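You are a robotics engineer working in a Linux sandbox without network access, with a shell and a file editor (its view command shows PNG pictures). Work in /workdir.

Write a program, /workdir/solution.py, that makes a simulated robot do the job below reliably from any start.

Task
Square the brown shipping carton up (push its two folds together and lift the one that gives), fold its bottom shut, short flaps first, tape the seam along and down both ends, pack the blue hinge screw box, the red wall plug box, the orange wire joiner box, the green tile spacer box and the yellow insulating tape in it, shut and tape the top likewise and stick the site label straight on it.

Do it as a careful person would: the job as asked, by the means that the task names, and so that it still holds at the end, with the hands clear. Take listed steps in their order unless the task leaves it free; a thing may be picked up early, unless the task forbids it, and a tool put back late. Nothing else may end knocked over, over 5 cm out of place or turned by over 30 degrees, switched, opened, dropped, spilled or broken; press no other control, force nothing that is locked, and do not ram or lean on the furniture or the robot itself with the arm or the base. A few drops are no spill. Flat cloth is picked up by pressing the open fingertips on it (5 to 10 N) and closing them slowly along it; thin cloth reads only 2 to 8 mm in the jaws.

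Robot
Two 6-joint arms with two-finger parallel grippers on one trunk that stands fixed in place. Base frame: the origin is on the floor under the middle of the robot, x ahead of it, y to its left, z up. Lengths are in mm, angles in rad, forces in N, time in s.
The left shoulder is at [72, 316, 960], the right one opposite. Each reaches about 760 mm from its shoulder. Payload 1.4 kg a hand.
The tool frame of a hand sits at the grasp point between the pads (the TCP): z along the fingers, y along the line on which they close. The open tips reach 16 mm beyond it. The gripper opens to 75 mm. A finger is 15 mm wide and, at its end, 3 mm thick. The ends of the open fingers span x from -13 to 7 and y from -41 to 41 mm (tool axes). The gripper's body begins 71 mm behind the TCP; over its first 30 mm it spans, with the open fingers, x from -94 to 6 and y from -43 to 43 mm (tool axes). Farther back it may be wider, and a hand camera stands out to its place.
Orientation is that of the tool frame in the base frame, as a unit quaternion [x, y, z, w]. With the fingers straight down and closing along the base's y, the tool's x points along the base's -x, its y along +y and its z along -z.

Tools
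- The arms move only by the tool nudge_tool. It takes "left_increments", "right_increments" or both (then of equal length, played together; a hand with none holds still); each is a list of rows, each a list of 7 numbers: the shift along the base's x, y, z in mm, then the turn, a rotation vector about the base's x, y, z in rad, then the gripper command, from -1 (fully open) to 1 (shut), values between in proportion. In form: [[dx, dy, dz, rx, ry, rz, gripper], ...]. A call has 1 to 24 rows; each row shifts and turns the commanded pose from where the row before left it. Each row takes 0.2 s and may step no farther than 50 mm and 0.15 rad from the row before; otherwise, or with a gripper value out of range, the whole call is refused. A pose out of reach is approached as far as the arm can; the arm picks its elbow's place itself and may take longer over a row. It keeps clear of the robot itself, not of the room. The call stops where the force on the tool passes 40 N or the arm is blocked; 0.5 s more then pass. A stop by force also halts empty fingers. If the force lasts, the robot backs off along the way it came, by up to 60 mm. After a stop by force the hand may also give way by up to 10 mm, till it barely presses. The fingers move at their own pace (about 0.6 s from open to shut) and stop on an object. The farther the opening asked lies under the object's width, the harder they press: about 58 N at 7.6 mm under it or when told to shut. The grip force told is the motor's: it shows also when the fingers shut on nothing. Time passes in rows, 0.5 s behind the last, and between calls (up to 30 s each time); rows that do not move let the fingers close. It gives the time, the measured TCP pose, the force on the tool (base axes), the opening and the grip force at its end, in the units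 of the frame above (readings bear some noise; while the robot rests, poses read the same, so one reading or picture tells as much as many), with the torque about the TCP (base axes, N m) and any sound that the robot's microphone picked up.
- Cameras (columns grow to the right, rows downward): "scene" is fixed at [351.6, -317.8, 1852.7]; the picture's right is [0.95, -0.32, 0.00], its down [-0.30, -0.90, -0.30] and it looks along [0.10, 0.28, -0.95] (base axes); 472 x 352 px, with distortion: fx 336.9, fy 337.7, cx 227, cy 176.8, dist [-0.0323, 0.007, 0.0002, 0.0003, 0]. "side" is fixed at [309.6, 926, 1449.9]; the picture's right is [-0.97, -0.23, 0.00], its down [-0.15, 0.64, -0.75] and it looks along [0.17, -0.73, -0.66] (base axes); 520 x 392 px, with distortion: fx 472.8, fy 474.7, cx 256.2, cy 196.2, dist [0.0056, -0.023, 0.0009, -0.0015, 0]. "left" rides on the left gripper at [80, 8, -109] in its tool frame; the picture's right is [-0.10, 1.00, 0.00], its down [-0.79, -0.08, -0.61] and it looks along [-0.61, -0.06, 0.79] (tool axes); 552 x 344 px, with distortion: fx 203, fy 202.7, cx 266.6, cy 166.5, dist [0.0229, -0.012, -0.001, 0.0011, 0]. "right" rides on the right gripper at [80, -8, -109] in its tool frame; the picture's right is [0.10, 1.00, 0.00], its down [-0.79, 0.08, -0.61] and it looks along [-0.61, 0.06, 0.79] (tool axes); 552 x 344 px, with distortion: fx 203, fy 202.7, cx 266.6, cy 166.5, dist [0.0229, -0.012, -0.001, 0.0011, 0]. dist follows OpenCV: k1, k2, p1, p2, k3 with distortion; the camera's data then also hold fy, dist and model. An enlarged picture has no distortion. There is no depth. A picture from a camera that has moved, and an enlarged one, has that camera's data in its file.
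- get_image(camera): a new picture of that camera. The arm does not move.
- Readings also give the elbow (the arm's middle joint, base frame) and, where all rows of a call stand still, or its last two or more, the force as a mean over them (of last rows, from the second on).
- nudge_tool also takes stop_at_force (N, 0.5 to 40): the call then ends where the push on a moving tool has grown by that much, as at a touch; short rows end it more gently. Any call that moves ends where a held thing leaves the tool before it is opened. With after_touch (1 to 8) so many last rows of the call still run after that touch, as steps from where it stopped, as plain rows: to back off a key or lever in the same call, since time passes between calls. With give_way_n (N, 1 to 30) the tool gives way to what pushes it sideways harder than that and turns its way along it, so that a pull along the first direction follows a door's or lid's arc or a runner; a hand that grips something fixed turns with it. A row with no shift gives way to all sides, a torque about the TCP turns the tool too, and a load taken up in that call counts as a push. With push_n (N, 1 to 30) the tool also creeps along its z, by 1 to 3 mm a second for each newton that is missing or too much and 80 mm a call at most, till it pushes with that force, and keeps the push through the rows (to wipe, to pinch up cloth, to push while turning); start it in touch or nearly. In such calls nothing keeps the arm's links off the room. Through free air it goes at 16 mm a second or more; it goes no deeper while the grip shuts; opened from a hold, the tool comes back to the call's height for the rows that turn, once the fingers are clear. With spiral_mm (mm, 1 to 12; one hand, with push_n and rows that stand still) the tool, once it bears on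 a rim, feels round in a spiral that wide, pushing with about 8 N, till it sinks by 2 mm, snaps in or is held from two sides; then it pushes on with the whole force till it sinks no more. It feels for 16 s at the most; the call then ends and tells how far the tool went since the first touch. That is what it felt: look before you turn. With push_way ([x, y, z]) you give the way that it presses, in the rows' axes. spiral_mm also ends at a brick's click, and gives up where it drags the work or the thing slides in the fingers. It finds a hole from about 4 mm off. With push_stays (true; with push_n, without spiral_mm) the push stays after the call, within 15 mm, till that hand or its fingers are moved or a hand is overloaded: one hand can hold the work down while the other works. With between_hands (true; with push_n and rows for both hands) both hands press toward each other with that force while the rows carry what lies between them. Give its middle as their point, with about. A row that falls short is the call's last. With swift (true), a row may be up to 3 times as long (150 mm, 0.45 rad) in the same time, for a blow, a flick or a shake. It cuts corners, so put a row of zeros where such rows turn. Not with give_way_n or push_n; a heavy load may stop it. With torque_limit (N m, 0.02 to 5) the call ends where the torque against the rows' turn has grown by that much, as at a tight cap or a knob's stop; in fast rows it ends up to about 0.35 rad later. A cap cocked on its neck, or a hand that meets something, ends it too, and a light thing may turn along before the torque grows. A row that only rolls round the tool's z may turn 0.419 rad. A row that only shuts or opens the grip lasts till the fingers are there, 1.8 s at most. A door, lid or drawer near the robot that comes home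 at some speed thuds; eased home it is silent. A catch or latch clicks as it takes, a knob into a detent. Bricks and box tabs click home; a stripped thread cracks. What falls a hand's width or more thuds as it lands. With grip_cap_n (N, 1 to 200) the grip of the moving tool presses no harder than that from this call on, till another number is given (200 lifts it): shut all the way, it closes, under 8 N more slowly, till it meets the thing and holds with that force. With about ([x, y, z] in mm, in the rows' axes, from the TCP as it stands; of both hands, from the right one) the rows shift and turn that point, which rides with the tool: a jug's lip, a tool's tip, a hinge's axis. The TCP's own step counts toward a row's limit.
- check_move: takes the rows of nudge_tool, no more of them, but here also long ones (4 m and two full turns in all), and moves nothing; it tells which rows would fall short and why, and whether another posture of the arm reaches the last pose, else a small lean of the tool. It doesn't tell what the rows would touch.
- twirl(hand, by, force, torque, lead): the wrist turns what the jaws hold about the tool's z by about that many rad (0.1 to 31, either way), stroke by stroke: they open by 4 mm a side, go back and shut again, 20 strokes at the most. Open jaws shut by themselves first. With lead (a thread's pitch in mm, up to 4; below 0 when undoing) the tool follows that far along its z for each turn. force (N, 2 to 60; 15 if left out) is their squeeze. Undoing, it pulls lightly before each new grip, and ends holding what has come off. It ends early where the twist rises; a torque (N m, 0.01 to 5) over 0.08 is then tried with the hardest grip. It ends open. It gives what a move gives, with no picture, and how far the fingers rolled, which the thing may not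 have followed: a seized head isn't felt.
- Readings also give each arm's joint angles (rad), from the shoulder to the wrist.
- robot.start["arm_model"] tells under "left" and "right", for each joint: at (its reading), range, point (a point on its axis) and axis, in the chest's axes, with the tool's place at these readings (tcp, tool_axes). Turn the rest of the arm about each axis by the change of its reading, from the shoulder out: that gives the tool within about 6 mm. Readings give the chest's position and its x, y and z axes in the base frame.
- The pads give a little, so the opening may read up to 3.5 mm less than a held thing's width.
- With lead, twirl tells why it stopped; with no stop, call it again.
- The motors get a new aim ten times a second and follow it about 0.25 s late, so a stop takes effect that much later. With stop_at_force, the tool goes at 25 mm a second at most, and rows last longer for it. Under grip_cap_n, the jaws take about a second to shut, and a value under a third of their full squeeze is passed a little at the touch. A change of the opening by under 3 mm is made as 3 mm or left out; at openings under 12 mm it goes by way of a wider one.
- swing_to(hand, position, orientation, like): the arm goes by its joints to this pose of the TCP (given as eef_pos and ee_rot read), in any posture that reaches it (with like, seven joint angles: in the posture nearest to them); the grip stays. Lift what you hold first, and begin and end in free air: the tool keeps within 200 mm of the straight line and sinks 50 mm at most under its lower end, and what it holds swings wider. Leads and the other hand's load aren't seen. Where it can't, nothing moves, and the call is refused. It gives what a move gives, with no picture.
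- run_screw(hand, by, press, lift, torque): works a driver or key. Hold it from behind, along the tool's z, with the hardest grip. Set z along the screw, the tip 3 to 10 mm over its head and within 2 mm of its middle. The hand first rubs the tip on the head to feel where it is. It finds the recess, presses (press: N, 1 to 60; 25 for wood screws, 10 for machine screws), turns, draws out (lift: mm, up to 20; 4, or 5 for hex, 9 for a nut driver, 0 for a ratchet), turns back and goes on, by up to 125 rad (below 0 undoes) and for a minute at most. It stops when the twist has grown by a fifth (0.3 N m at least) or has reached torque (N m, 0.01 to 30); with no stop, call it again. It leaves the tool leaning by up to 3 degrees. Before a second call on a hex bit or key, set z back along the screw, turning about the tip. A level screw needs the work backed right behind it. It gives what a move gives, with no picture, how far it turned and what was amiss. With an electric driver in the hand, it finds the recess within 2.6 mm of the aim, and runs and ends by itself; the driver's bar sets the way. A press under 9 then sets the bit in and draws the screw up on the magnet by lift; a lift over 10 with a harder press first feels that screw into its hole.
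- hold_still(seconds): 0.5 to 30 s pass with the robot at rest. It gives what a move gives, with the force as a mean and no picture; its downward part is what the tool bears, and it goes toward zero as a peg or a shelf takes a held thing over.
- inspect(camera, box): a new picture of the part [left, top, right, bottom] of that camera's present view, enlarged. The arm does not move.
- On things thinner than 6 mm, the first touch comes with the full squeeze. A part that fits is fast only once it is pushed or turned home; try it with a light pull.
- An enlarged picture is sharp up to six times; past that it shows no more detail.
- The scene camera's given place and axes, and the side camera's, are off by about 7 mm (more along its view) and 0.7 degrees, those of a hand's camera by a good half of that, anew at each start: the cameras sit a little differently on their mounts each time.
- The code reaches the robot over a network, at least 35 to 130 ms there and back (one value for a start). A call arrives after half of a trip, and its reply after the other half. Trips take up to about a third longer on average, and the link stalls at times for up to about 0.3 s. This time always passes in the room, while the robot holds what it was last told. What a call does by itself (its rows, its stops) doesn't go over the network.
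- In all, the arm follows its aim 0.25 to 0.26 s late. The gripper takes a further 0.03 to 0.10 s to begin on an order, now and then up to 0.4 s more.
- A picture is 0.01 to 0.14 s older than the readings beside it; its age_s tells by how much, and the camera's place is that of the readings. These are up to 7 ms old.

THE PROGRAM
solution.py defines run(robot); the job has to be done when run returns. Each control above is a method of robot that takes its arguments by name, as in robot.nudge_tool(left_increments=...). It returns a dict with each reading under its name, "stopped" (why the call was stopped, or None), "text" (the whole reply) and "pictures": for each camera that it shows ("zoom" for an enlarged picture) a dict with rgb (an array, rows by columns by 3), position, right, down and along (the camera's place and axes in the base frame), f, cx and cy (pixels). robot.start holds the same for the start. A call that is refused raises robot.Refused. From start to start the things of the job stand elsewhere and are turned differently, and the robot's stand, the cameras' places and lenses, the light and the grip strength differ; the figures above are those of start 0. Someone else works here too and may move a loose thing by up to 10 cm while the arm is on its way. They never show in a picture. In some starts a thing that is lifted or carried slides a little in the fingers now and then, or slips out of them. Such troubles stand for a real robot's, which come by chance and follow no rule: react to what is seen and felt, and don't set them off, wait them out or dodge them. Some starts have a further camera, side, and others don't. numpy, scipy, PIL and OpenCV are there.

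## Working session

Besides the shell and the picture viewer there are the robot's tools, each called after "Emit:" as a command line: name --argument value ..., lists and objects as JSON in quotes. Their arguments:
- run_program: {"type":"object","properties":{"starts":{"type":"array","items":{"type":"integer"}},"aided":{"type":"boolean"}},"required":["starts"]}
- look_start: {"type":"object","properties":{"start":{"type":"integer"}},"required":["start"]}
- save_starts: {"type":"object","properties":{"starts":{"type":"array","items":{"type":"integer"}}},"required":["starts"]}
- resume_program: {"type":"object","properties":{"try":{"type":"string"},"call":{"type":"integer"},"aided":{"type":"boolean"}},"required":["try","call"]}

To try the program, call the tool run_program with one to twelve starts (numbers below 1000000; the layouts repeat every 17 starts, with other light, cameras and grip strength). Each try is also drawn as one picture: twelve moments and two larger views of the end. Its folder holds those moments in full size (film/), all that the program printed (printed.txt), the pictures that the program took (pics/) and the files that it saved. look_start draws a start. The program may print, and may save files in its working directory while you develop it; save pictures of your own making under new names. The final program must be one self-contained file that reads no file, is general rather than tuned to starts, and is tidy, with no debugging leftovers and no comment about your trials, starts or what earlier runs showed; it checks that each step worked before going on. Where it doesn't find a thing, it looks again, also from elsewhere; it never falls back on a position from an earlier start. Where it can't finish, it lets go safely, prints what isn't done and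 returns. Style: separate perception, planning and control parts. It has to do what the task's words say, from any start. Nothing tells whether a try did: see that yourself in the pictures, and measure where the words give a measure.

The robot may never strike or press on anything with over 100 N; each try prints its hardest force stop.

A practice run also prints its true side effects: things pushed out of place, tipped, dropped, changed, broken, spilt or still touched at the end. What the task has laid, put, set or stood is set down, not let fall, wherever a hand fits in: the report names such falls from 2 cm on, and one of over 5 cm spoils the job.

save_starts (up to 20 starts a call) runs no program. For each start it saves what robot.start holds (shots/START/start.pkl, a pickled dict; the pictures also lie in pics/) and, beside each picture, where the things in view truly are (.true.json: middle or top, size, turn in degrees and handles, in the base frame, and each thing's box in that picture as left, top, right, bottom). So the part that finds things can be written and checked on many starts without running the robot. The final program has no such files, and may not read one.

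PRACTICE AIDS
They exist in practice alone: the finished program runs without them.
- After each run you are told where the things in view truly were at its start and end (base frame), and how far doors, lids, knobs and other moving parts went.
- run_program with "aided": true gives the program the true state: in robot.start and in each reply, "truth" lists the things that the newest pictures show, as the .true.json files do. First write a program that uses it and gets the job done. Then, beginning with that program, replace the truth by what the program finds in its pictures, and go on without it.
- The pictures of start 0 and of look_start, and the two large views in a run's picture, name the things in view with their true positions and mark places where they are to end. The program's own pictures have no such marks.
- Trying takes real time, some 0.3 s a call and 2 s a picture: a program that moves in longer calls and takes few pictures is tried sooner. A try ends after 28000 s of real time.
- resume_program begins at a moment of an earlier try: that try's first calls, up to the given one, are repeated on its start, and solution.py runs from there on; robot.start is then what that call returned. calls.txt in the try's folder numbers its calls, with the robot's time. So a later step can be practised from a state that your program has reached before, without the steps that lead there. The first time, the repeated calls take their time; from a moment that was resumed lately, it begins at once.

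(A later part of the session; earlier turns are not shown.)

```bash
cd /workdir; cat src/a_geom* src/b_robot* src/c_things*
```

```text
"""Makes up a shipping carton, packs it, tapes it shut and labels it, with two arms.

The file has four parts: models (geometry, robot, things), perception, planning and control.
Lengths are in mm and forces in N. Joint angles are in rad, all other angles in degrees.
"""
import collections
import copy
import functools
import itertools
import math
import re

import cv2
import numpy as np
from scipy.optimize import least_squares
from scipy.spatial.distance import cdist
from scipy.spatial.transform import Rotation


class Trouble(Exception):
    """Something did not go as planned."""


def require(condition, complaint):
    if not condition:
        raise Trouble(complaint)


# ======================================================================================
# MODELS: geometry
# ======================================================================================
X, Y, Z = np.eye(3)
rad, deg = math.radians, math.degrees


def vec(*v):
    return np.array(v, float)


def norm(v):
    return float(np.linalg.norm(v))


def unit(v):
    return np.asarray(v, float) / max(norm(v), 1e-12)


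def sin(degrees):
    return math.sin(rad(degrees))


def cos(degrees):
    return math.cos(rad(degrees))


def wrap(angle, period=360.0):
    return (angle + period / 2) % period - period / 2


def exp_rot(rotation_vector):
    return cv2.Rodrigues(np.array(rotation_vector, float))[0]


def log_rot(R):
    return Rotation.from_matrix(R).as_rotvec()


def rot(axis, degrees):
    return exp_rot(axis * rad(degrees))


class Pose:
    """A rigid frame: position p and axes R (columns). A tool's pose may list the (force, point) loads that it exerts."""

    def __init__(self, p=(0, 0, 0), R=None, loads=()):
        self.p, self.R, self.loads = np.array(p, float), np.eye(3) if R is None else np.array(R, float), loads

    def __mul__(self, other):
        if isinstance(other, Pose):
            return Pose(self.p + self.R @ other.p, self.R @ other.R)
        return np.asarray(other, float) @ self.R.T + self.p

    def inv(self):
        return Pose(-self.R.T @ self.p, self.R.T)

    def moved(self, shift):
        return Pose(self.p + shift, self.R)

    def backed(self, distance):
        return self.moved(-distance * self.R[:, 2])

    def turned(self, R, about):
        return Pose(about + R @ (self.p - about), R @ self.R)

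    def pushing(self, force, point):
        return Pose(self.p, self.R, self.loads + ((np.array(force, float), point),))

    def blend(self, other, t):
        return Pose(self.p + t * (other.p - self.p), exp_rot(t * log_rot(other.R @ self.R.T)) @ self.R)

    def angle_to(self, other):
        return deg(norm(log_rot(other.R @ self.R.T)))

    @property
    def yaw(self):
        return deg(math.atan2(self.R[1, 0], self.R[0, 0]))


def level_pose(x, y, z, yaw):
    return Pose((x, y, z), rot(Z, yaw))


def tool_axes(along, camera_side):
    """Tool axes with the fingers pointing `along` and the hand camera toward `camera_side`."""
    z = unit(along)
    x = unit(camera_side - z * np.dot(camera_side, z))
    return np.column_stack([x, np.cross(z, x), z])


def heading(pitch, azimuth=0.0, roll=0.0):
    """Tool axes with the fingers pitched down and swung to the left; unrolled, the camera is under the hand."""
    return rot(Z, azimuth) @ rot(Y, 90 + pitch) @ rot(Z, roll)


def corners(size):
    return np.array(list(itertools.product((-0.5, 0.5), repeat=3))) * size


def ring(centre, radius):
    turn = np.linspace(0, 2 * math.pi, 32, endpoint=False)
    return np.array(centre, float) + radius * np.column_stack([np.cos(turn), np.sin(turn), 0 * turn])


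class Box:
    """A box of the given size round a pose."""

    def __init__(self, pose, size):
        self.pose, self.half = pose, np.array(size, float) / 2

    def corners(self):
        return self.pose * corners(2 * self.half)


def beads(a, b, radius, gap):
    """Balls (x, y, z, radius) along a line."""
    a, b = np.asarray(a, float), np.asarray(b, float)
    t = np.linspace(0, 1, max(2, math.ceil(norm(b - a) / gap) + 1))[:, None]
    return np.column_stack([a + t * (b - a), np.full(len(t), float(radius))])


def placed(balls, pose):
    return np.column_stack([pose * balls[:, :3], balls[:, 3]])


# ======================================================================================
# MODELS: the robot (each arm has six joints: yaw, three pitches, wrist swing, roll)
# ======================================================================================
HANDS = ('left', 'right')
SIDE = {'left': 1.0, 'right': -1.0}
OTHER = {'left': 'right', 'right': 'left'}
UPPER_ARM, FOREARM, FOREARM_BEND = 264.0, math.hypot(245, 60), math.atan2(60, 245)
WRIST_LINK, TCP_FROM_WRIST = 74.0, vec(44.0, 0, 166.3)
JOINT_LOW = vec(-2.57, -1.52, FOREARM_BEND + 0.12, -1.52, 0.1, -2.045)
JOINT_HIGH = vec(3.0, 2.04, 3.04, 1.52, 3.04, 2.045)
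JOINT_STIFFNESS = vec(80, 80, 80, 10, 10, 10)  # N m / rad
TIP = vec(-2, 0, 16)                           # middle of the shut fingertips, in the tool frame
MOUNT = {'left': Pose((80.1, 7.9, -109.1), exp_rot((-0.4967, -0.5475, 1.6014))),
         'right': Pose((80.1, -7.9, -109.1), exp_rot((-0.5334, -0.484, 1.4153)))}
TRUNK = [Box(Pose((60, 0, 870)), (160, 800, 100)), Box(Pose((40, 0, 1100)), (100, 100, 500))]


def arm_base(hand):
    return vec(60, 300 * SIDE[hand], 960)


def ideal_arm(hand, q):
    """A point on each joint's axis, each axis, and the tool pose, as the robot reckons them at joints q."""
    s = SIDE[hand]
    base = exp_rot(-s * q[0] * Z)
    upper, fore, link = (base @ exp_rot(pitch * Y) for pitch in np.cumsum(q[1:4]) - (0, math.pi / 2, math.pi / 2))
    shoulder = arm_base(hand) + 20 * base[:, 0]
    elbow = shoulder + UPPER_ARM * upper[:, 2]
    pitch = elbow + fore @ vec(245, 0, 60)
    wrist = pitch + WRIST_LINK * link[:, 0]
    R = link @ exp_rot(s * (q[4] - math.pi / 2) * Z) @ exp_rot(-s * q[5] * X) @ np.column_stack([-Z, Y, X])
    axes = np.array([-s * Z, base[:, 1], base[:, 1], base[:, 1], s * link[:, 2], -s * R[:, 2]])
    return np.array([arm_base(hand), shoulder, elbow, pitch, wrist, wrist]), axes, Pose(wrist + R @ TCP_FROM_WRIST, R)


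def ideal_joints(hand, pose):
    """The inverse of ideal_arm; toward a pose that is too far, the arm is stretched straight."""
    s = SIDE[hand]
    wrist = pose.p - pose.R @ TCP_FROM_WRIST - arm_base(hand)
    yaw = math.atan2(wrist[1], wrist[0])
    R = exp_rot(-yaw * Z) @ pose.R
    pitch, swing, roll = math.atan2(-R[2, 2], R[0, 2]), math.asin(np.clip(R[1, 2], -1, 1)), math.atan2(R[1, 0], R[1, 1])
    out, up = math.hypot(*wrist[:2]) - 20 - WRIST_LINK * math.cos(pitch), wrist[2] + WRIST_LINK * math.sin(pitch)
    bend = math.acos(np.clip((out ** 2 + up ** 2 - UPPER_ARM ** 2 - FOREARM ** 2) / (2 * UPPER_ARM * FOREARM), -1, 1))
    shoulder = math.atan2(out, up) - math.atan2(FOREARM * math.sin(bend), UPPER_ARM + FOREARM * math.cos(bend))
    elbow = bend + FOREARM_BEND
    return vec(-s * yaw, shoulder, elbow, wrap(pitch - shoulder - elbow + math.pi / 2, 2 * math.pi), math.pi / 2 + s * swing, -s * roll)


def joint_margin(q):
    return float(min(np.min(q - JOINT_LOW), np.min(JOINT_HIGH - q)))


@functools.lru_cache(maxsize=None)
def hand_balls(width):
    """Balls that outline the hand in its tool frame, at an opening in whole mm."""
    parts = []
    for s in (-1, 1):
        inner, outer = s * (width / 2 + 1.5), s * (width / 2 + 25)
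        for tip, root in (((4, inner, 14), (4, inner, -68)), ((4, inner, 14), (4, outer, -60)),
                          ((-9, inner, 14), (-25, inner, -22)), ((-25, inner, -22), (-88, inner, -66)),
                          ((-9, inner, 14), (-40, outer, -62)), ((4, outer, -62), (-88, outer, -66))):
            parts.append(beads(tip, root, 1.5, 9))
        parts += [beads((-4, s * 33, -84), (-84, s * 33, -84), 12, 16)]
    parts += [beads((x, -17, -84), (x, 17, -84), 12, 17) for x in (-4, -84)]
    parts += [beads((-44, 0, -110), (-44, 0, -166), 33, 20), beads((0, 0, -135), (80, 0, -130), 8, 12),
              beads((88, -8, -124), (88, 8, -124), 20, 16)]
    return np.vstack(parts)


class Arm:
    """An arm as it truly is: sagging, with joint zeros that are off (rad), on a stand that is off, with its camera."""

    def __init__(self, hand, zeros=0.0, stand_shift=0.0, stand_turn=0.0, mount=None):
        self.hand, self.zeros, self.mount = hand, zeros, mount or MOUNT[hand]
        turn = exp_rot(vec(-2 * SIDE[hand], -23, -4 * SIDE[hand]) / 1000 + stand_turn)
        self.stand = Pose().turned(turn, arm_base(hand)).moved(vec(5, 0, -2) + stand_shift)

    def unread(self, q):
        """By how much the joints stand beyond their readings."""
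        wrist = 1.9 * math.sin(q[1] + q[2] + q[3])
        elbow = wrist + 5.2 * math.sin(q[1] + q[2] - FOREARM_BEND)
        shoulder = elbow + 8 * math.sin(q[1])
        return self.zeros + vec(0, 0.8 * shoulder, 1.1 * elbow, 2.5 * wrist, 0, 0) / 1000

    def tool(self, q):
        return self.stand * ideal_arm(self.hand, q + self.unread(q))[2]

    def joints(self, pose):
        q = ideal_joints(self.hand, self.stand.inv() * pose)
        return q - self.unread(q)

    def margin(self, poses):
        return min(joint_margin(self.joints(pose)) for pose in poses)

    def balls(self, q, outline):
        """Balls round the arm's links and round the hand, whose outline is given in the tool frame."""
        (_, shoulder, elbow, pitch, wrist, _), axes, tool = ideal_arm(self.hand, q + self.unread(q))
        motor = wrist + 55 * SIDE[self.hand] * axes[4]
        bracket = elbow + 60 * exp_rot(-(math.pi / 2 - FOREARM_BEND) * axes[2]) @ unit(pitch - elbow)
        links = ((0.7 * shoulder + 0.3 * elbow, elbow, 46, 45), (elbow, bracket, 56, 30), (bracket, pitch, 56, 40), (elbow, pitch, 50, 60),
                 (pitch, motor, 40, 35), (wrist, motor, 36, 30))
        return placed(np.vstack([placed(outline, tool)] + [beads(*link) for link in links]), self.stand)

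    def command(self, pose):
        """The aim to give the robot so that the soft arm rests at the pose while it exerts the pose's loads."""
        q = self.joints(pose)
        points, axes, _ = ideal_arm(self.hand, q)
        torque = sum(np.cross(axes, point - points) @ force / 1000 for force, point in pose.loads)
        return ideal_arm(self.hand, np.clip(q + torque / JOINT_STIFFNESS, JOINT_LOW, JOINT_HIGH))[2]


# ======================================================================================
# MODELS: the things of the job
# ======================================================================================
TABLE_Z = 740.0
TABLE = Box(Pose((600, 0, TABLE_Z - 50)), (900, 2000, 100))

CARD = 3.5                            # thickness of the carton's board
INNER_L, INNER_W = 120.0, 85.0        # from the carton's middle to the inside of its walls
LONG_HINGE, SHORT_HINGE = 51.0, 47.0  # from the carton's middle to the flap creases
FLAP = 86.0
HALF_L, HALF_W = INNER_L + CARD / 2, INNER_W + CARD / 2
TOP, END, FLANK = LONG_HINGE + CARD / 2, INNER_L + CARD, INNER_W + CARD
NEAR, FAR, LEFT, RIGHT = range(4)     # the walls and their flaps
INWARD = (X, -X, -Y, Y)
UP, FOLDED = (0, 0, 0, 0), (90, 90, 90, 90)
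FLAT = -88.0                          # shear of the carton that is not yet squared up


class Carton(collections.namedtuple('Carton', 'x y yaw lying shear upper lower')):
    """The carton, resting at x, y. Its frame has x across the seam, y along it and z toward the upper flaps.

    The upper flaps are those that are worked on. Lying, the carton rests on its near wall and has them
    toward the robot. Shear is the slant of the short walls.
    """

    def but(self, **changes):
        return self._replace(**changes)

    def with_flaps(self, angles):
        return self.but(upper=tuple(angles.get(flap, angle) for flap, angle in enumerate(self.upper)))

    @property
    def depth(self):
        """From the middle down to the lower end."""
        return TOP if self.lower == FOLDED else LONG_HINGE + FLAP - 1

    @property
    def ground(self):
        return level_pose(self.x, self.y, TABLE_Z, self.yaw)

    @property
    def pose(self):
        if self.lying:
            return self.ground * Pose((0, INNER_W * sin(self.shear), CARD + INNER_W * cos(self.shear)), rot(Y, -90))
        return self.ground.moved(self.depth * Z)

    def boxes(self):
        pose, across, boxes = self.pose, rot(Z, self.shear) @ X, []
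        walls = ((-INNER_W * across, -X, INNER_L, LONG_HINGE), (INNER_W * across, X, INNER_L, LONG_HINGE),
                 (INNER_L * Y, np.cross(Z, across), INNER_W, SHORT_HINGE), (-INNER_L * Y, np.cross(across, Z), INNER_W, SHORT_HINGE))
        for (middle, out, span, hinge), upper, lower in zip(walls, self.upper, self.lower):
            wall = pose * Pose(middle + out * CARD / 2, np.column_stack([out, np.cross(Z, out), Z]))
            boxes.append(Box(wall, (CARD, 2 * (span + CARD * cos(self.shear)), 2 * hinge)))
            for up, angle in ((1, upper), (-1, lower)):
                boxes.append(Box(wall * Pose(up * hinge * Z, rot(Y, -up * angle)) * Pose(up * FLAP / 2 * Z), (CARD, 2 * span - 5, FLAP)))
        return boxes


Goods = collections.namedtuple('Goods', 'name size colour round')  # a colour is (hue from, hue to, least saturation)
GOODS = (Goods('blue hinge screw box', (90, 52, 38), (105, 125, 100), False),
         Goods('red wall plug box', (95, 55, 40), (-10, 4, 100), False),
         Goods('orange wire joiner box', (75, 48, 36), (5, 16, 135), False),
         Goods('green tile spacer box', (85, 54, 34), (50, 95, 60), False),
         Goods('yellow insulating tape', (56, 56, 19), (18, 36, 135), True))

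# The tape gun's frame sits in the middle of its handle: x toward the roller, z along the roll's axis.
GUN_Z, GUN_WEIGHT, GUN_RED = 769.0, 3.9, (-8, 7, 100)
HANDLE, HUB, HUB_RADIUS = (130, 22, 24), vec(123, 25.5, 26), 36.0
ROLLER, GUN_MASS_CENTRE, GUN_TOE = vec(231, -34, 0), vec(111, 14, 0), vec(241, -1, -29)
GUN_BALLS = np.vstack([beads((-60, 0, 0), (60, 0, 0), 13, 12), beads(ROLLER - 20 * Z, ROLLER + 20 * Z, 12, 10),
                       beads((211, -26, -27), (66, 0, -27), 6, 12)] +
                      [np.column_stack([ring((*HUB[:2], z), 43)[::2], np.full(16, 14)]) for z in (-14, 14)])

# The label's frame has x along it, away from the free end that overhangs the feeder.
LABEL, LABEL_Z = (114, 76, 0.2), 815.0


class Room:
    """Where the things were last seen. A thing that is in a hand or not yet found is left out."""

    def __init__(self):
        self.carton = self.gun = self.feeder = self.board = None
        self.goods = {}

    def boxes(self, without=()):
        boxes = [Box(pose, goods.size) for goods, pose in self.goods.items() if goods not in without]
        if self.carton and 'carton' not in without:
            boxes += self.carton.boxes()
        if self.gun and 'gun' not in without:
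            boxes += [Box(self.gun, HANDLE), Box(self.gun * Pose((152, -14, 0)), (182, 66, 58))]
            boxes += [Box(self.gun * level_pose(*HUB[:2], 0, yaw), (110, 44, 58)) for yaw in (0, 45, 90, 135)]
        if self.feeder:
            boxes.append(Box(self.feeder * Pose((28, 0, -39)), (120, 118, 75)))
        if self.board:
            boxes.append(Box(self.board * Pose(R=rot(Y, 30)) * Pose((10, 0, 150)), (20, 440, 300)))
        return boxes
```

```bash
cd /workdir; cat src/j_route* src/k_poses*
```

```text
# ======================================================================================
# PLANNING: clearance and free routes
# ======================================================================================
LEVER = vec(520, 520, 420, 280, 200, 90)  # mm that the hand moves, at most, for 1 rad of each joint
ROUTE_LOW, ROUTE_HIGH = vec(-1.4, -1, 0.45, -1.44, 0.3, -1.96), vec(1.4, 1.5, 2.7, 1.44, 2.84, 1.96)


class Obstacles:
    """Many boxes, measured against in one go."""

    def __init__(self, boxes):
        self.R = np.array([box.pose.R for box in boxes])
        self.p = np.array([box.pose.p for box in boxes])[:, None]
        self.half = np.array([box.half for box in boxes])[:, None]

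    def clearance(self, balls):
        d = np.abs((balls[:, :3] - self.p) @ self.R) - self.half
        return float((np.sqrt((np.maximum(d, 0) ** 2).sum(-1)) + np.minimum(d.max(-1), 0) - balls[:, 3]).min())


def gap_between(a, b):
    return float((cdist(a[:, :3], b[:, :3]) - a[:, 3:] - b[:, 3]).min())


class Space:
    """What one arm, with the given outline of its hand, has to keep clear of."""

    def __init__(self, arm, outline, boxes, other_arm=None):
        self.arm, self.outline, self.boxes, self.other_arm = arm, outline, boxes, other_arm
        self.obstacles = Obstacles(list(boxes) + TRUNK + [TABLE])

    def clearance(self, q):
        balls = self.arm.balls(q, self.outline)
        room = self.obstacles.clearance(balls)
        return room if self.other_arm is None else min(room, gap_between(balls, self.other_arm))

    def ease(self, pose, enough):
        """The clearance at a tool pose, up to `enough`, less a penalty where a joint is near its end."""
        q = self.arm.joints(pose)
        strain = max(0.0, 0.1 - joint_margin(q))
        return -100 * strain - 50 if strain > 0.1 else min(self.clearance(q), enough) - 100 * strain

    def route(self, start, goal, wanted=25.0):
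        """Joint waypoints from start to goal; near a tight end the route only has to gain room."""
        ends = [(q, self.clearance(q)) for q in (start, goal)]
        rng = np.random.default_rng(1)

        def length(a, b):
            return norm((a - b) * LEVER)

        def reach(a, b):
            """The share of the straight way from a to b that is free."""
            t, last, whole = 0.0, 0.0, max(length(a, b), 1e-6)
            while last < 1:
                q = a + t * (b - a)
                spare = self.clearance(q) - min([wanted] + [c - 2 + 0.05 * length(q, end) for end, c in ends])
                if spare < 0:
                    break
                t, last = min(1.0, t + max(8.0, 0.6 * spare) / whole), t
            return last

        def grow(tree, target):
            """Extends the tree's nearest branch toward the target; True when it gets there."""
            branch = tree[int(np.argmin(np.linalg.norm((np.array([b[-1] for b in tree]) - target) * LEVER, axis=1)))]
            share = reach(branch[-1], target)
            if share > 0:
                tree.append(branch + [branch[-1] + (share if share == 1 else 0.8 * share) * (target - branch[-1])])
            return share == 1

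        def shortened(path):
            for _ in range(60):
                i, j = sorted(rng.integers(0, len(path) - 1, 2))
                whole = rng.random() < 0.5
                a, b = (path[i], path[j + 1]) if whole else (path[k] + rng.random() * (path[k + 1] - path[k]) for k in (i, j))
                if i < j and reach(a, b) == 1:
                    path = path[:i + 1] + ([] if whole else [a, b]) + path[j + 1:]
            return path

        if reach(start, goal) == 1:
            return [goal]
        trees = [[[start]], [[goal]]]
        low, high = np.min([ROUTE_LOW, start, goal], 0), np.max([ROUTE_HIGH, start, goal], 0)
        above = [self.arm.joints(self.arm.tool(q).moved(up * Z).backed(back))
                 for up, back in ((70, 0), (50, 60), (150, 0), (130, 80)) for q in (start, goal)]
        for turn in range(1200):
            own, other = trees[turn % 2], trees[1 - turn % 2]
            centre = own[rng.integers(len(own))][-1] if rng.random() < 0.6 else start + rng.random() * (goal - start)
            target = above[turn] if turn < len(above) else centre + rng.normal(size=6) * rng.uniform(20, 130) / LEVER.clip(250)
            grow(own, np.clip(target, low, high))
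            if grow(other, own[-1][-1]):
                return shortened(trees[0][-1] + trees[1][-1][-2::-1])[1:]
        require(wanted > 10, 'no free way for the %s arm' % self.arm.hand)
        return self.route(start, goal, wanted - 8)

    def poses(self, start, goal):
        """The route as tool poses, about a row apart."""
        poses = []
        for q in self.route(start, goal):
            a, b = self.arm.tool(start), self.arm.tool(q)
            n = math.ceil(max(norm(a.p - b.p) / 36, a.angle_to(b) / 7, np.abs(q - start).max() / 0.14, 1))
            poses += [self.arm.tool(start + (q - start) * (i + 1) / n) for i in range(n)]
            start = q
        return poses

    def way_up(self, pose, rise):
        """Tool poses that lead up out of a narrow place, each as free as a small sidestep can make it."""
        rng, path = np.random.default_rng(2), [pose]
        while path[-1].p[2] < pose.p[2] + rise:
            above = path[-1].moved(12 * Z)
            steps = np.vstack([np.zeros(6), rng.normal(size=(50, 6)) * (2.5, 2.5, 0, 0.025, 0.025, 0.01)])
            trials = [(above.turned(exp_rot(step[3:]), above.p).moved(step[:3]), norm(step / (1, 1, 1, 0.01, 0.01, 0.01))) for step in steps]
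            path.append(max(trials, key=lambda trial: self.ease(trial[0], 14) - 0.15 * trial[1])[0])
        return path

    def viewpoint(self, lens, points, normal, steepest, seed):
        """A tool pose from which the hand's camera has points on a face in plain sight, squarely and near."""
        rng, centre, found = np.random.default_rng(seed), points.mean(0), []
        for _ in range(3000):
            axes, way = heading(rng.uniform(5, steepest), rng.uniform(-90, 90)), unit(normal + 0.6 * rng.normal(size=3))
            distance = rng.uniform(220, 480)
            pose = Pose(centre + distance * way - axes @ self.arm.mount.p, axes)
            view = lens.seen_from(pose * self.arm.mount)
            if view.inside(view.project(points), 15).all() and self.arm.margin([pose]) > 0.15:
                found.append((np.dot(way, normal) / math.sqrt(distance), len(found), pose))
        for _, _, pose in sorted(found, reverse=True):
            hidden = np.vstack([placed(self.outline[self.outline[:, 2] > -100], pose), self.other_arm])
            if self.clearance(self.arm.joints(pose)) > 30 and in_sight(pose * self.arm.mount.p, points, self.boxes, hidden).all():
                return pose
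        raise Trouble('the %s hand has no place to look from' % self.arm.hand)


# ======================================================================================
# PLANNING: hand poses for the work on the carton (K is the carton's frame)
# ======================================================================================
SITE = vec(440, -15)  # where the carton stands while it is closed and packed: within both hands' reach
PARKED = vec(-1.45, -0.15, 1.75, 1.45, 1.57, 0)
READY = vec(-0.75, -0.1, 1.55, 1.2, 1.57, 0)
CALIBRATION_JOINTS = ((-0.46, 0.4, 2.04, 0.77, 0.91, 1.79), (0.0, 0.45, 1.3, 1.25, 1.57, 0.6), (0.72, 0.9, 1.01, 1.35, 1.53, 0.38),
                      (0.63, 0.98, 0.8, 1.32, 1.46, -1.27), (0.82, 0.19, 2.36, -0.29, 1.53, -1.87),
                      (0.54, -0.22, 2.79, -0.29, 1.66, -1.88), (-0.86, 0.46, 1.86, 1.18, 0.79, -0.49))
CORNER = vec(5, 0, 16)  # the shut fingertips' corner on the camera's side
END_FLAP = {'left': LEFT, 'right': RIGHT}


def touch(frame, point, axes, force=(0, 0, 0), tip=TIP):
    """The tool pose that has `tip` at a point and pushes there with a force; all three are given in the frame."""
    return (frame * Pose(vec(*point) - axes @ tip, axes)).pushing(frame.R @ force, frame * point)


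def flap_axes(flap, angle):
    """A flap's direction from its crease, and the normal of its outer face."""
    return cos(angle) * Z + sin(angle) * INWARD[flap], sin(angle) * Z - cos(angle) * INWARD[flap]


def on_flap(flap, angle, out, gap=0.0, y=0.0):
    """The point `out` from a flap's crease and `gap` off its middle layer."""
    crease = LONG_HINGE * Z - HALF_W * INWARD[flap] if flap in (NEAR, FAR) else SHORT_HINGE * Z - HALF_L * INWARD[flap]
    way, normal = flap_axes(flap, angle)
    return crease + out * way + gap * normal + y * Y


def flat_site(room, arms):
    """Where to square the flat carton up: within both arms' reach, clear of the other things, and little moved."""
    now, boxes = room.carton, room.boxes(without=('carton',))
    everything, fixtures = Obstacles(boxes), Obstacles(room.boxes(without=('carton', *GOODS)))
    left, right = (Space(arms[hand], hand_balls(0), boxes) for hand in HANDS)
    rim = [(x, y, 12) for x, y in ((-137, -290), (137, -290), (137, 130), (-137, 130))]
    outline = np.vstack([beads(a, b, 4, 15) for a, b in zip(rim, rim[1:] + rim[:1])])

    def cost(carton):
        sliding = [(placed(outline, now.ground.blend(carton.ground, t)), 15 * t - 5) for t in (0.5, 1)]
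        fixed, loose = (max(0, max(wanted - things.clearance(balls) for balls, wanted in sliding)) for things in (fixtures, everything))
        eases = (left.ease(wedge(carton, -150, 10), 6), left.ease(before_top_flap(carton.but(shear=0).pose), 6),
                 right.ease(at_right_fold(carton, -301, 10), 6))
        return 5 * fixed + loose + 4 * (18 - sum(eases)) + 0.5 * abs(carton.x - 485) + 0.2 * abs(carton.y - SITE[1]) + 2 * abs(carton.yaw)

    best = min((now.but(x=x, y=y, yaw=yaw) for x in range(445, 516, 14) for y in range(-45, 130, 14) for yaw in (-8, 0, 8)), key=cost)
    return now if cost(now) < cost(best) + 30 else best


def on_flat_carton(carton, hand, height, force=(0, 0, 0)):
    """A fingertip on one of the flat carton's two upper panels."""
    spot = vec(0, 50, 10) if hand == 'left' else vec(0, -180, 13)
    return touch(carton.ground, spot + height * Z, heading(72, -25 * SIDE[hand]), force)


def wedge(carton, x, z, force=(0, 0, 0)):
    """The left fingertips, pointing in between the flat carton's two layers of flaps."""
    return touch(carton.ground, (x, -25, z), tool_axes((1, 0, -1.1), Y), force)


def at_right_fold(carton, y, z, force=(0, 0, 0), lean=0.2):
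    return touch(carton.ground, (-30, y, z), tool_axes((0.1, lean, -1), -X), force)


def raising_wall(carton, angle, force=(0, 0, 0)):
    """The right fingertips behind the right wall, which has been raised by that angle."""
    y, z = -120 + min(angle, 90) / 15 - 155 * cos(angle) - 6 * sin(angle), 155 * sin(angle) - 2
    return at_right_fold(carton, y, z, force, lean=0.2 + min(angle, 100) / 180)


def on_top_flap(K, bend):
    """The left hand's grip on the lying carton's topmost flap, which is bent up by that angle."""
    grip = Pose(on_flap(FAR, 0, FLAP - 18), tool_axes((0, -sin(52), -cos(52)), Y))
    return K * grip.turned(rot(Y, bend), on_flap(FAR, 0, 0))


def astride_top_flap(K):
    return Pose(on_top_flap(K, 0).p + 3 * Z, on_top_flap(K, 25).R)


def before_top_flap(K):
    return astride_top_flap(K).moved(42 * K.R[:, 2] + 14 * Z)


def tipping_up(carton):
    """The left hand's way that lifts the lying carton by its topmost flap and stands it on the site."""
    K, edge, path = carton.pose, vec(-FLANK, 0, -carton.depth), []
    for angle, lift, t in ((9, 2, 0), (18, 8, 0), (30, 15, 0.4), (45, 15, 0.7), (60, 15, 1), (70, 10, 1), (80, 4, 1), (90, 0, 1)):
        R = rot(Z, (1 - t) * carton.yaw) @ rot(Y, angle - 90)
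        foot = (1 - t) * (K * edge) + t * vec(SITE[0] - FLANK, SITE[1], 0)
        hand = on_top_flap(Pose(vec(*foot[:2], TABLE_Z + lift) - R @ edge, R), max(25 - angle, 8 * cos(angle)))
        path.append(hand.pushing(1.2 * Z if lift else 0 * Z, hand.p))
    return path


def on_standing_flap(carton, hand):
    """A grip from above on the upright short flap at a hand's end."""
    return carton.pose * Pose(on_flap(END_FLAP[hand], 0, FLAP - 14), heading(70, carton.shear))


def on_end_wall(K, hand, x, z, gap=0.0, press=0.0, lift=0.0):
    """A nearly level fingertip, which does not slip, on the wall at a hand's end."""
    s = SIDE[hand]
    return touch(K, (x, s * (END + gap), z), heading(8, -68 * s, -90 * s), (0, -s * press, lift), vec(-3, 0, 16))


def on_short_flap(K, hand, angle, gap=2.0, push=0.0):
    """A fingertip on the short flap at a hand's end; it stays nearly level, so as not to slip, while the flap is steep."""
    flap, pitch = END_FLAP[hand], np.interp(angle, (0, 45, 70, 90, 120), (8, 12, 40, 60, 75))
    force = -push * (flap_axes(flap, min(angle, 90))[1] + 0.3 * Z)
    return touch(K, on_flap(flap, angle, 70 - angle / 13, gap), heading(pitch, -72 * SIDE[hand]), force, CORNER)


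def folding_short_flap(K, hand, angle):
    """One hand folds its short flap to an angle while the other keeps the carton from sliding away."""
    push = min(1 + angle / 4, 3.8 + angle / 60)
    return {hand: on_short_flap(K, hand, angle, push=push), OTHER[hand]: on_end_wall(K, OTHER[hand], 0, 35, press=max(0, push * cos(angle)))}


def bridging(K, height, press=0.0):
    """The right hand laid over both short flaps, to hold them down with its fingertips and its back edge."""
    point = vec(-47, 60, SHORT_HINGE + CARD / 2 + height)
    axes = rot(Z, 15) @ rot(Y, -10) @ heading(48, 90, 180)
    return touch(K, point, axes, -press / 2 * Z, vec(-13, 0, 16)).pushing(-press / 2 * Z, K * (point - 100 * Y))


def on_far_flap_end(K, angle, bending=False):
    """The left hand's pinch on the end of the far flap; bending it, the hand pushes nearly straight down."""
    way, normal = flap_axes(FAR, angle)
    across = 6.4 * min(1, 0.3 + angle / 10)
    force = -across * normal - min(9, across * cos(angle) / max(sin(angle), 0.01)) * way if bending else 0 * Z
    return touch(K, on_flap(FAR, angle, 55, y=HALF_L - 35), tool_axes(-sin(65) * Y - cos(65) * way, -way), force, vec(0, 0, 16))


def on_far_flap(K, angle, gap=3.0, press=0.0):
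    return touch(K, on_flap(FAR, angle, 62, gap, -30), heading(55, 70, 90), -press * Z, CORNER)


def on_near_flap(K, angle, gap=3.0, press=0.0):
    point = on_flap(NEAR, angle, 72 - angle / 15, gap, angle / 3 - 5)
    return touch(K, point, heading(35, -45), -press * flap_axes(NEAR, angle)[1], CORNER)


PALM_OPENING = 60


def palm(K, x, y, azimuth, height=0.0, force=(0, 0, 0)):
    """The flat of the left hand's lower finger on the closed flaps."""
    tip = vec(-3, -PALM_OPENING / 2 - 3, 16)
    pose = touch(K, (x, y, TOP + height), heading(19, azimuth, 90), tip=tip)
    return pose.pushing(K.R @ force, pose * (tip - 15 * Z))


# ======================================================================================
# PLANNING: the tape gun and the label
# ======================================================================================
GUN_GRIP = vec(-29, 0, -3)  # where on its handle the gun is taken
LABEL_GRIP = -40.0


def gun_grip(gun):
    return gun * Pose(GUN_GRIP, heading(90))


def opening_for_gun(room, gun):
    """As wide as the things beside the gun's handle allow."""
    others = Obstacles(room.boxes(without=('gun',)))
    return next((width for width in (44, 40, 36) if others.clearance(placed(hand_balls(width), gun_grip(gun))) > 8), 32)


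def hoisting_gun(gun):
    """The right hand's way that lifts the lightly held handle, so that the gun swings down to hang from it."""
    steps = ((3, 34, 90), (10, 94, 85), (16, 164, 75), (25, 224, 65), (50, 294, 55), (90, 304, 30), (130, 314, 2))
    return [gun * Pose(GUN_GRIP + (ahead, 5, up), heading(pitch)) for ahead, up, pitch in steps]


def lowering_gun(home, held, angle, height=0.0, borne=1.8):
    """The right hand's pose that has the gun standing on its toe at an angle; less and less, as it swings back."""
    pivot = (held.inv() * vec(-3, 0, 8))[0] * X
    point = home.turned(rot(home.R[:, 1], angle), home * GUN_TOE) * pivot + height * Z
    steep = 68 - deg(math.atan2(held.R[0, 0], held.R[2, 0]))
    axes = heading(90 + (steep - 90) * angle / 68, home.yaw)
    return Pose(point - axes @ (held * pivot), axes).pushing(borne * Z, point)


def rolling(K, held, y, z, lean, force=(0, 0, 0), azimuth=0.0, skew=0.0):
    """The right hand's pose that has the gun's roller over the seam at y, z; its handle leans to the right, and back by `skew`."""
    gun = touch(K, (0, y, z), rot(Y, -skew) @ rot(Z, azimuth) @ rot(X, lean) @ rot(Y, 90), force, ROLLER)
    tool = gun * held.inv()
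    return Pose(tool.p, tool.R, gun.loads)


def left_end_skew(space, K, held):
    """The skew that leaves the right arm the most reach and the most room while the gun runs up the left end."""
    def ease(skew):
        joints = [space.arm.joints(rolling(K, held, END + y, TOP + z, 3, azimuth=5, skew=skew)) for y, z in ((35, -46), (12, -16))]
        return min(min(space.clearance(q), 100 * joint_margin(q)) for q in joints)

    return max(range(-9, 18, 2), key=ease)


def label_place(K):
    return K * level_pose(-41, 0, TOP, 90)


def on_label_end(label, x, z, azimuth, pitch=18.0, back=0.0):
    """The right hand's pinch on the label's free end."""
    return touch(label, (x, 0, z), heading(pitch, azimuth, 90), tip=vec(-3, 0, 16 + back))


def on_label(label, x, y, z, press=0.0):
    return touch(label, (x, y, z), heading(50, -140), -press * Z)


# ======================================================================================
# PLANNING: packing
# ======================================================================================
SLOTS = dict(zip(GOODS, ((-37, -62), (37, -62), (37, 36), (-37, 36), (0, 0))))
FLOOR = 2 * CARD - TOP  # height of the carton's floor in its frame
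SPARE = 10              # by how much the fingers open to let go

# grip: the tool in the thing's frame; pick: the tool's pose
Taking = collections.namedtuple('Taking', 'ease grip pick')


def goods_balls(goods):
    length, width, height = goods.size
    if goods.round:
        return np.column_stack([ring((0, 0, 0), (length - height) / 2)[::3], np.full(11, height / 2)])
    ends = corners(vec(length, width, height) - 8)
    return np.vstack([beads(a, b, 4, 15) for a, b in zip(ends[:4], ends[4:])])


def grips(goods):
    """Ways to hold a thing across its width, from above, each with how awkward it is."""
    height = goods.size[2]
    for tilt, along in itertools.product((-10, -5, 0, 5, 10, 15, 20, 25, 30, 40, 50), (0,) if goods.round else (-22, -11, 0, 11, 22)):
        rise = max(height / 2 - 6, 22 - height / 2 + 6 * sin(abs(tilt)))
        yield abs(tilt) / 15 + abs(along) / 22, Pose((along, 0, rise), heading(90 - tilt, 180))


def setting_down(space, goods, grip, places):
    """The easiest tool pose that sets a thing down at one of the places, if need be tipped on its lower edge; and its ease."""
    poses = [((place * Pose(R=rot(X, lean))).moved(goods.size[1] / 2 * sin(abs(lean)) * Z) * grip, lean, place)
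             for place in places for lean in (0, -6, 6, -12, 12)]
    return max(((space.ease(pose, 7) - abs(lean) / 8, pose, place) for pose, lean, place in poses), key=lambda way: way[0])


def plan_taking(arm, room, goods, places):
    """The grip that suits both taking a thing from where it lies and setting it down at one of the places."""
    boxes, lying, width = room.boxes(without=(goods,)), room.goods[goods], goods.size[1]
    picking, placing = Space(arm, hand_balls(min(75, width + 20)), boxes), Space(arm, hand_balls(width + SPARE), boxes)
    plans = [Taking(-math.inf, None, None)]
    for strain, grip in grips(goods):
        place_ease = setting_down(placing, goods, grip, places)[0]
        if place_ease > 0:
            picks = [(lying * Pose(R=rot(Z, turn) @ rot(X, lean)) * grip, lean)
                     for turn in range(0, 360, 20 if goods.round else 180) for lean in (0, -12, 12, -24, 24, -36, 36)]
            pick_ease, pick = max(((min(picking.ease(pose, 7), picking.ease(pose.backed(45), 7)) - lean ** 2 / 140, pose)
                                   for pose, lean in picks), key=lambda way: way[0])
            plans.append(Taking(pick_ease + place_ease - strain, grip, pick))
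    return max(plans, key=lambda plan: plan.ease)


def slot_pose(room, goods):
    x, y = SLOTS[goods]
    under = GOODS[2].size[2] if goods.round else 0
    return room.carton.pose * level_pose(x, y, FLOOR + under + goods.size[2] / 2, 90)


def clearing(room, goods):
    """Poses at a free spot of the table near the left arm, where a thing can be set down to take it anew."""
    others = Obstacles(room.boxes(without=(goods,)))
    spots = [vec(x, y, TABLE_Z + goods.size[2] / 2) for x in range(390, 560, 20) for y in range(220, 420, 20)]
    spot = max(spots, key=lambda spot: min(105, others.clearance(np.append(spot, 0)[None])) - norm(spot[:2] - (440, 300)) / 20)
    return [level_pose(*spot, yaw) for yaw in (180, 135, 225)]
```

```bash
cd /workdir; cat src/m_arms* src/n_work* src/q_run*
```

```text
# ======================================================================================
# CONTROL: moving the arms
# ======================================================================================
# What a hand carries: the thing's pose, balls round it and its centre of mass, all in the tool frame, and its weight.
Load = collections.namedtuple('Load', 'pose balls centre weight')


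class Arms:
    """Turns paths of true tool poses into calls of nudge_tool, and the robot's readings into true poses."""

    def __init__(self, robot):
        self.robot, self.reply, self.moves = robot, robot.start, 0
        self.model = {hand: Arm(hand) for hand in HANDS}
        self.load = dict.fromkeys(HANDS)
        self.sent = {hand: self.reported(hand) for hand in HANDS}  # the aim that the robot has
        self.goal = {hand: self.read(hand) for hand in HANDS}      # the true pose that this aim is meant to give
        self.opening = {hand: self.width(hand) for hand in HANDS}

    def reported(self, hand):
        return Pose(self.reply[hand + '_eef_pos'], Rotation.from_quat(self.reply[hand + '_ee_rot']).as_matrix())

    def joints(self, hand):
        return np.delete(np.array(self.reply[hand + '_joint angles'], float), 2)

    def read(self, hand):
        return self.model[hand].tool(self.joints(hand))

    def tip(self, hand):
        return self.read(hand) * TIP

    def width(self, hand):
        return self.reply[hand + '_grip_width']

    def outline(self, hand):
        fingers = hand_balls(round(self.width(hand)))
        return np.vstack([fingers, self.load[hand].balls]) if self.load[hand] else fingers

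    def balls(self, hand):
        return self.model[hand].balls(self.joints(hand), self.outline(hand))

    def aim_for(self, hand, pose):
        load = self.load[hand]
        return self.model[hand].command(pose.pushing(load.weight * Z, pose * load.centre) if load else pose)

    def play(self, aims, loose=False, **options):
        """Sends one aim per row for each hand. With `loose`, the fingers may lose touch with what is between them."""
        first, count = 0, max(len(path) for path in aims.values())
        while first < count:
            last, rows = min(first + 24, count), {}
            for hand, path in aims.items():
                rows[hand + '_increments'] = []
                for aim in path[first:last]:
                    shift, turn = aim.p - self.sent[hand].p, log_rot(aim.R @ self.sent[hand].R.T)
                    grip = 1 - 2 * self.opening[hand] / 75
                    rows[hand + '_increments'].append([round(float(v), 5) for v in (*shift, *turn, max(-1, grip))])
                    self.sent[hand] = aim
            self.reply = self.robot.nudge_tool(**rows, **options)
            self.moves += 1
            why = self.reply['stopped'] or ('out of reach' if 'hand out of reach' in self.reply['text'] else None)
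            if why:
                for hand in aims:
                    if self.reply['stopped'] or hand + ' hand out of reach' in self.reply['text']:
                        self.sent[hand] = self.reported(hand)
                row = re.search(r'in row (\d+)', self.reply['text'])
                if not (loose and row and 'left the tool' in why):
                    self.goal.update({hand: self.read(hand) for hand in aims})
                    raise Trouble('the move was stopped: ' + why)
                rest = {hand: path[min(first + int(row.group(1)), count - 1):] for hand, path in aims.items()}
                return self.play(self.in_rows(rest, 30, 7), loose, **options)
            first = last

    def in_rows(self, aims, step, turn):
        """Straight lines through the aims, cut into rows; the hands reach their aims together."""
        rows, at = {hand: [] for hand in aims}, {hand: self.sent[hand] for hand in aims}
        for leg in range(max(len(path) for path in aims.values())):
            to = {hand: path[min(leg, len(path) - 1)] for hand, path in aims.items()}
            n = max(1, math.ceil(max(max(norm(to[h].p - at[h].p) / step, at[h].angle_to(to[h]) / turn) for h in aims)))
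            for hand in aims:
                rows[hand] += [at[hand].blend(to[hand], (i + 1) / n) for i in range(n)]
            at = to
        return rows

    def move(self, goals, step=30.0, turn=7.0, **options):
        """Takes each hand in `goals` to its pose, or through its list of poses, by `step` mm and `turn` degrees a row."""
        goals = {hand: path if isinstance(path, list) else [path] for hand, path in goals.items()}
        self.goal.update({hand: path[-1] for hand, path in goals.items()})
        aims = {hand: [self.aim_for(hand, pose) for pose in path] for hand, path in goals.items()}
        self.play(self.in_rows(aims, step, turn), **options)

    def go(self, hand, goal, **options):
        self.move({hand: goal}, **options)

    def shift(self, hand, by, **options):
        self.go(hand, self.goal[hand].moved(by), **options)

    def settle(self, hand, pose, within=1.0):
        """Takes up what the joints' friction leaves between the hand and a pose in free air that it has been sent to."""
        for _ in range(3):
            miss = pose.p - self.read(hand).p
            if norm(miss) > within:
                require(norm(self.goal[hand].p + miss - pose.p) < 20, 'something is in the way of the %s hand' % hand)
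                self.shift(hand, miss)

    def wait(self, seconds):
        self.reply = self.robot.hold_still(seconds=seconds)

    def grip(self, openings, cap=None, rows=1):
        """Opens or shuts the fingers to these openings in mm; `cap` limits their squeeze from now on."""
        if cap or any(self.opening[hand] != opening for hand, opening in openings.items()):
            self.opening.update(openings)
            self.play({hand: [self.sent[hand]] * rows for hand in openings}, loose=True, **({'grip_cap_n': cap} if cap else {}))


# ======================================================================================
# CONTROL: what all steps share
# ======================================================================================
class Work:
    """The robot at its table: its arms, its eyes, and what it knows of the things."""

    def __init__(self, robot):
        self.arms, self.room = Arms(robot), Room()
        self.eyes = Eyes(robot, self.arms)
        self.guesses, self.carton_seen_at = [], None
        self.gun_home, self.packed, self.attempt = None, set(), 0

    def space(self, hand, boxes=None):
        boxes = self.room.boxes() if boxes is None else boxes
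        return Space(self.arms.model[hand], self.arms.outline(hand), boxes, self.arms.balls(OTHER[hand]))

    def travel(self, hand, goal, boxes=None):
        """Takes a hand to a pose, or its arm to joint angles, round all that is in the way."""
        start, end = self.arms.joints(hand), self.arms.model[hand].joints(goal) if isinstance(goal, Pose) else goal
        require(joint_margin(end) > -0.05, 'the %s hand does not reach there' % hand)
        if np.abs(end - start).max() > 0.03 or isinstance(goal, Pose):
            self.arms.go(hand, self.space(hand, boxes).poses(start, end), step=48, turn=8.4)

    def look(self, hand, points, normal=Z, enlarged=True):
        """Takes a hand to where it sees points on a face well, and gives a picture of them."""
        steepest = 40 if self.arms.load[hand] else 110
        self.travel(hand, self.space(hand).viewpoint(self.eyes.lenses[hand], points + 3 * normal, normal, steepest, self.arms.moves))
        return self.eyes.picture(hand, np.vstack([points + 15, points - 15]) if enlarged else None)

    def see(self, hand, points, normal=Z):
        """An enlarged picture of points on a face: by the scene camera if it has them in plain sight, else by the hand."""
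        eye = self.eyes.scene.p
        if unit(eye - points[0]) @ normal > 0.6 and in_sight(eye, points + 3 * normal, self.room.boxes(), self.eyes.hidden()).all():
            return self.eyes.picture('scene', np.vstack([points + 15, points - 15]))
        return self.look(hand, points, normal)

    def stand_back(self, posture=READY):
        """Takes the empty hands out of the work, the higher one first."""
        for hand in sorted(HANDS, key=lambda hand: -self.arms.read(hand).p[2]):
            if not self.arms.load[hand]:
                self.travel(hand, posture)

    def expect(self, *cartons):
        """Notes the states that the carton may be in next; the first is the one aimed at."""
        self.guesses = list(cartons) + [self.room.carton]

    def suppose(self, carton):
        """Plans from now on round the carton in that state."""
        self.room.carton = carton

    def carton(self, stand_back=True):
        """The carton as it is now; looked at anew if the arms have moved since."""
        if self.carton_seen_at != self.arms.moves:
            if stand_back:
                self.stand_back()
            self.room.carton = self.eyes.carton(self.guesses or [self.room.carton])
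            self.guesses, self.carton_seen_at = [], self.arms.moves
        return self.room.carton


# ======================================================================================
# CONTROL: the job
# ======================================================================================
Step = collections.namedtuple('Step', 'name act done')


def for_one(name, act, done, which):
    return Step(name, lambda w: act(w, which), lambda w: done(w, which))


def closing(end):
    """The steps that fold and tape one end of the carton."""
    placing = Step('setting the carton in place', put_on_site, on_site)
    return [placing, for_one("folding the %s's left flap" % end, fold_short_flap, short_flap_folded, 'left'),
            placing, for_one("folding the %s's right flap" % end, fold_short_flap, short_flap_folded, 'right'),
            placing, Step("folding the %s's long flaps" % end, fold_long_flaps, long_flaps_folded),
            placing, Step('taking the tape gun', take_gun, gun_in_hand),
            Step("taping the %s's right half" % end, tape_right_half, lambda w: taped(w, 'right')),
            Step("taping the %s's left half" % end, tape_left_half, lambda w: taped(w, 'left')),
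            Step('putting the tape gun back', put_gun_back, gun_put_back)]


STEPS = [Step('finding the things', look_round, things_found),
         Step('sliding the flat carton within reach', slide_flat_carton, flat_carton_placed),
         Step('squaring the carton up', square_up, squared),
         Step('standing it bottom up', stand_up, standing),
         *closing('bottom'),
         Step('laying it down', swing_over, swung_over),
         Step('standing it upright', stand_up, standing),
         Step('setting the carton in place', put_on_site, on_site),
         *(for_one('packing the ' + goods.name, pack, packed, goods) for goods in GOODS),
         *closing('top'),
         Step('sticking the label on', stick_label, labelled)]


def recover(w):
    w.arms.grip({hand: min(75, w.arms.width(hand) + 15) for hand in HANDS if not w.arms.load[hand]})
    w.stand_back()


def carry_out(w, step, tries=3):
    """Does a step unless it is done, checks it, and tries again where it did not work."""
    complaint = 'it did not work'
    for attempt in range(tries + 1):
        try:
            if step.done(w):
                return
            if attempt < tries:
                step.act(w)
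        except Trouble as trouble:
            complaint = str(trouble)
            recover(w)
    raise Trouble(complaint)


def run(robot):
    w = Work(robot)
    for index, step in enumerate(STEPS):
        try:
            carry_out(w, step)
        except Trouble as trouble:
            print('Gave up at %s: %s.' % (step.name, trouble))
            print('Not done: %s.' % '; '.join(dict.fromkeys(step.name for step in STEPS[index:])))
            return
    w.stand_back()
```

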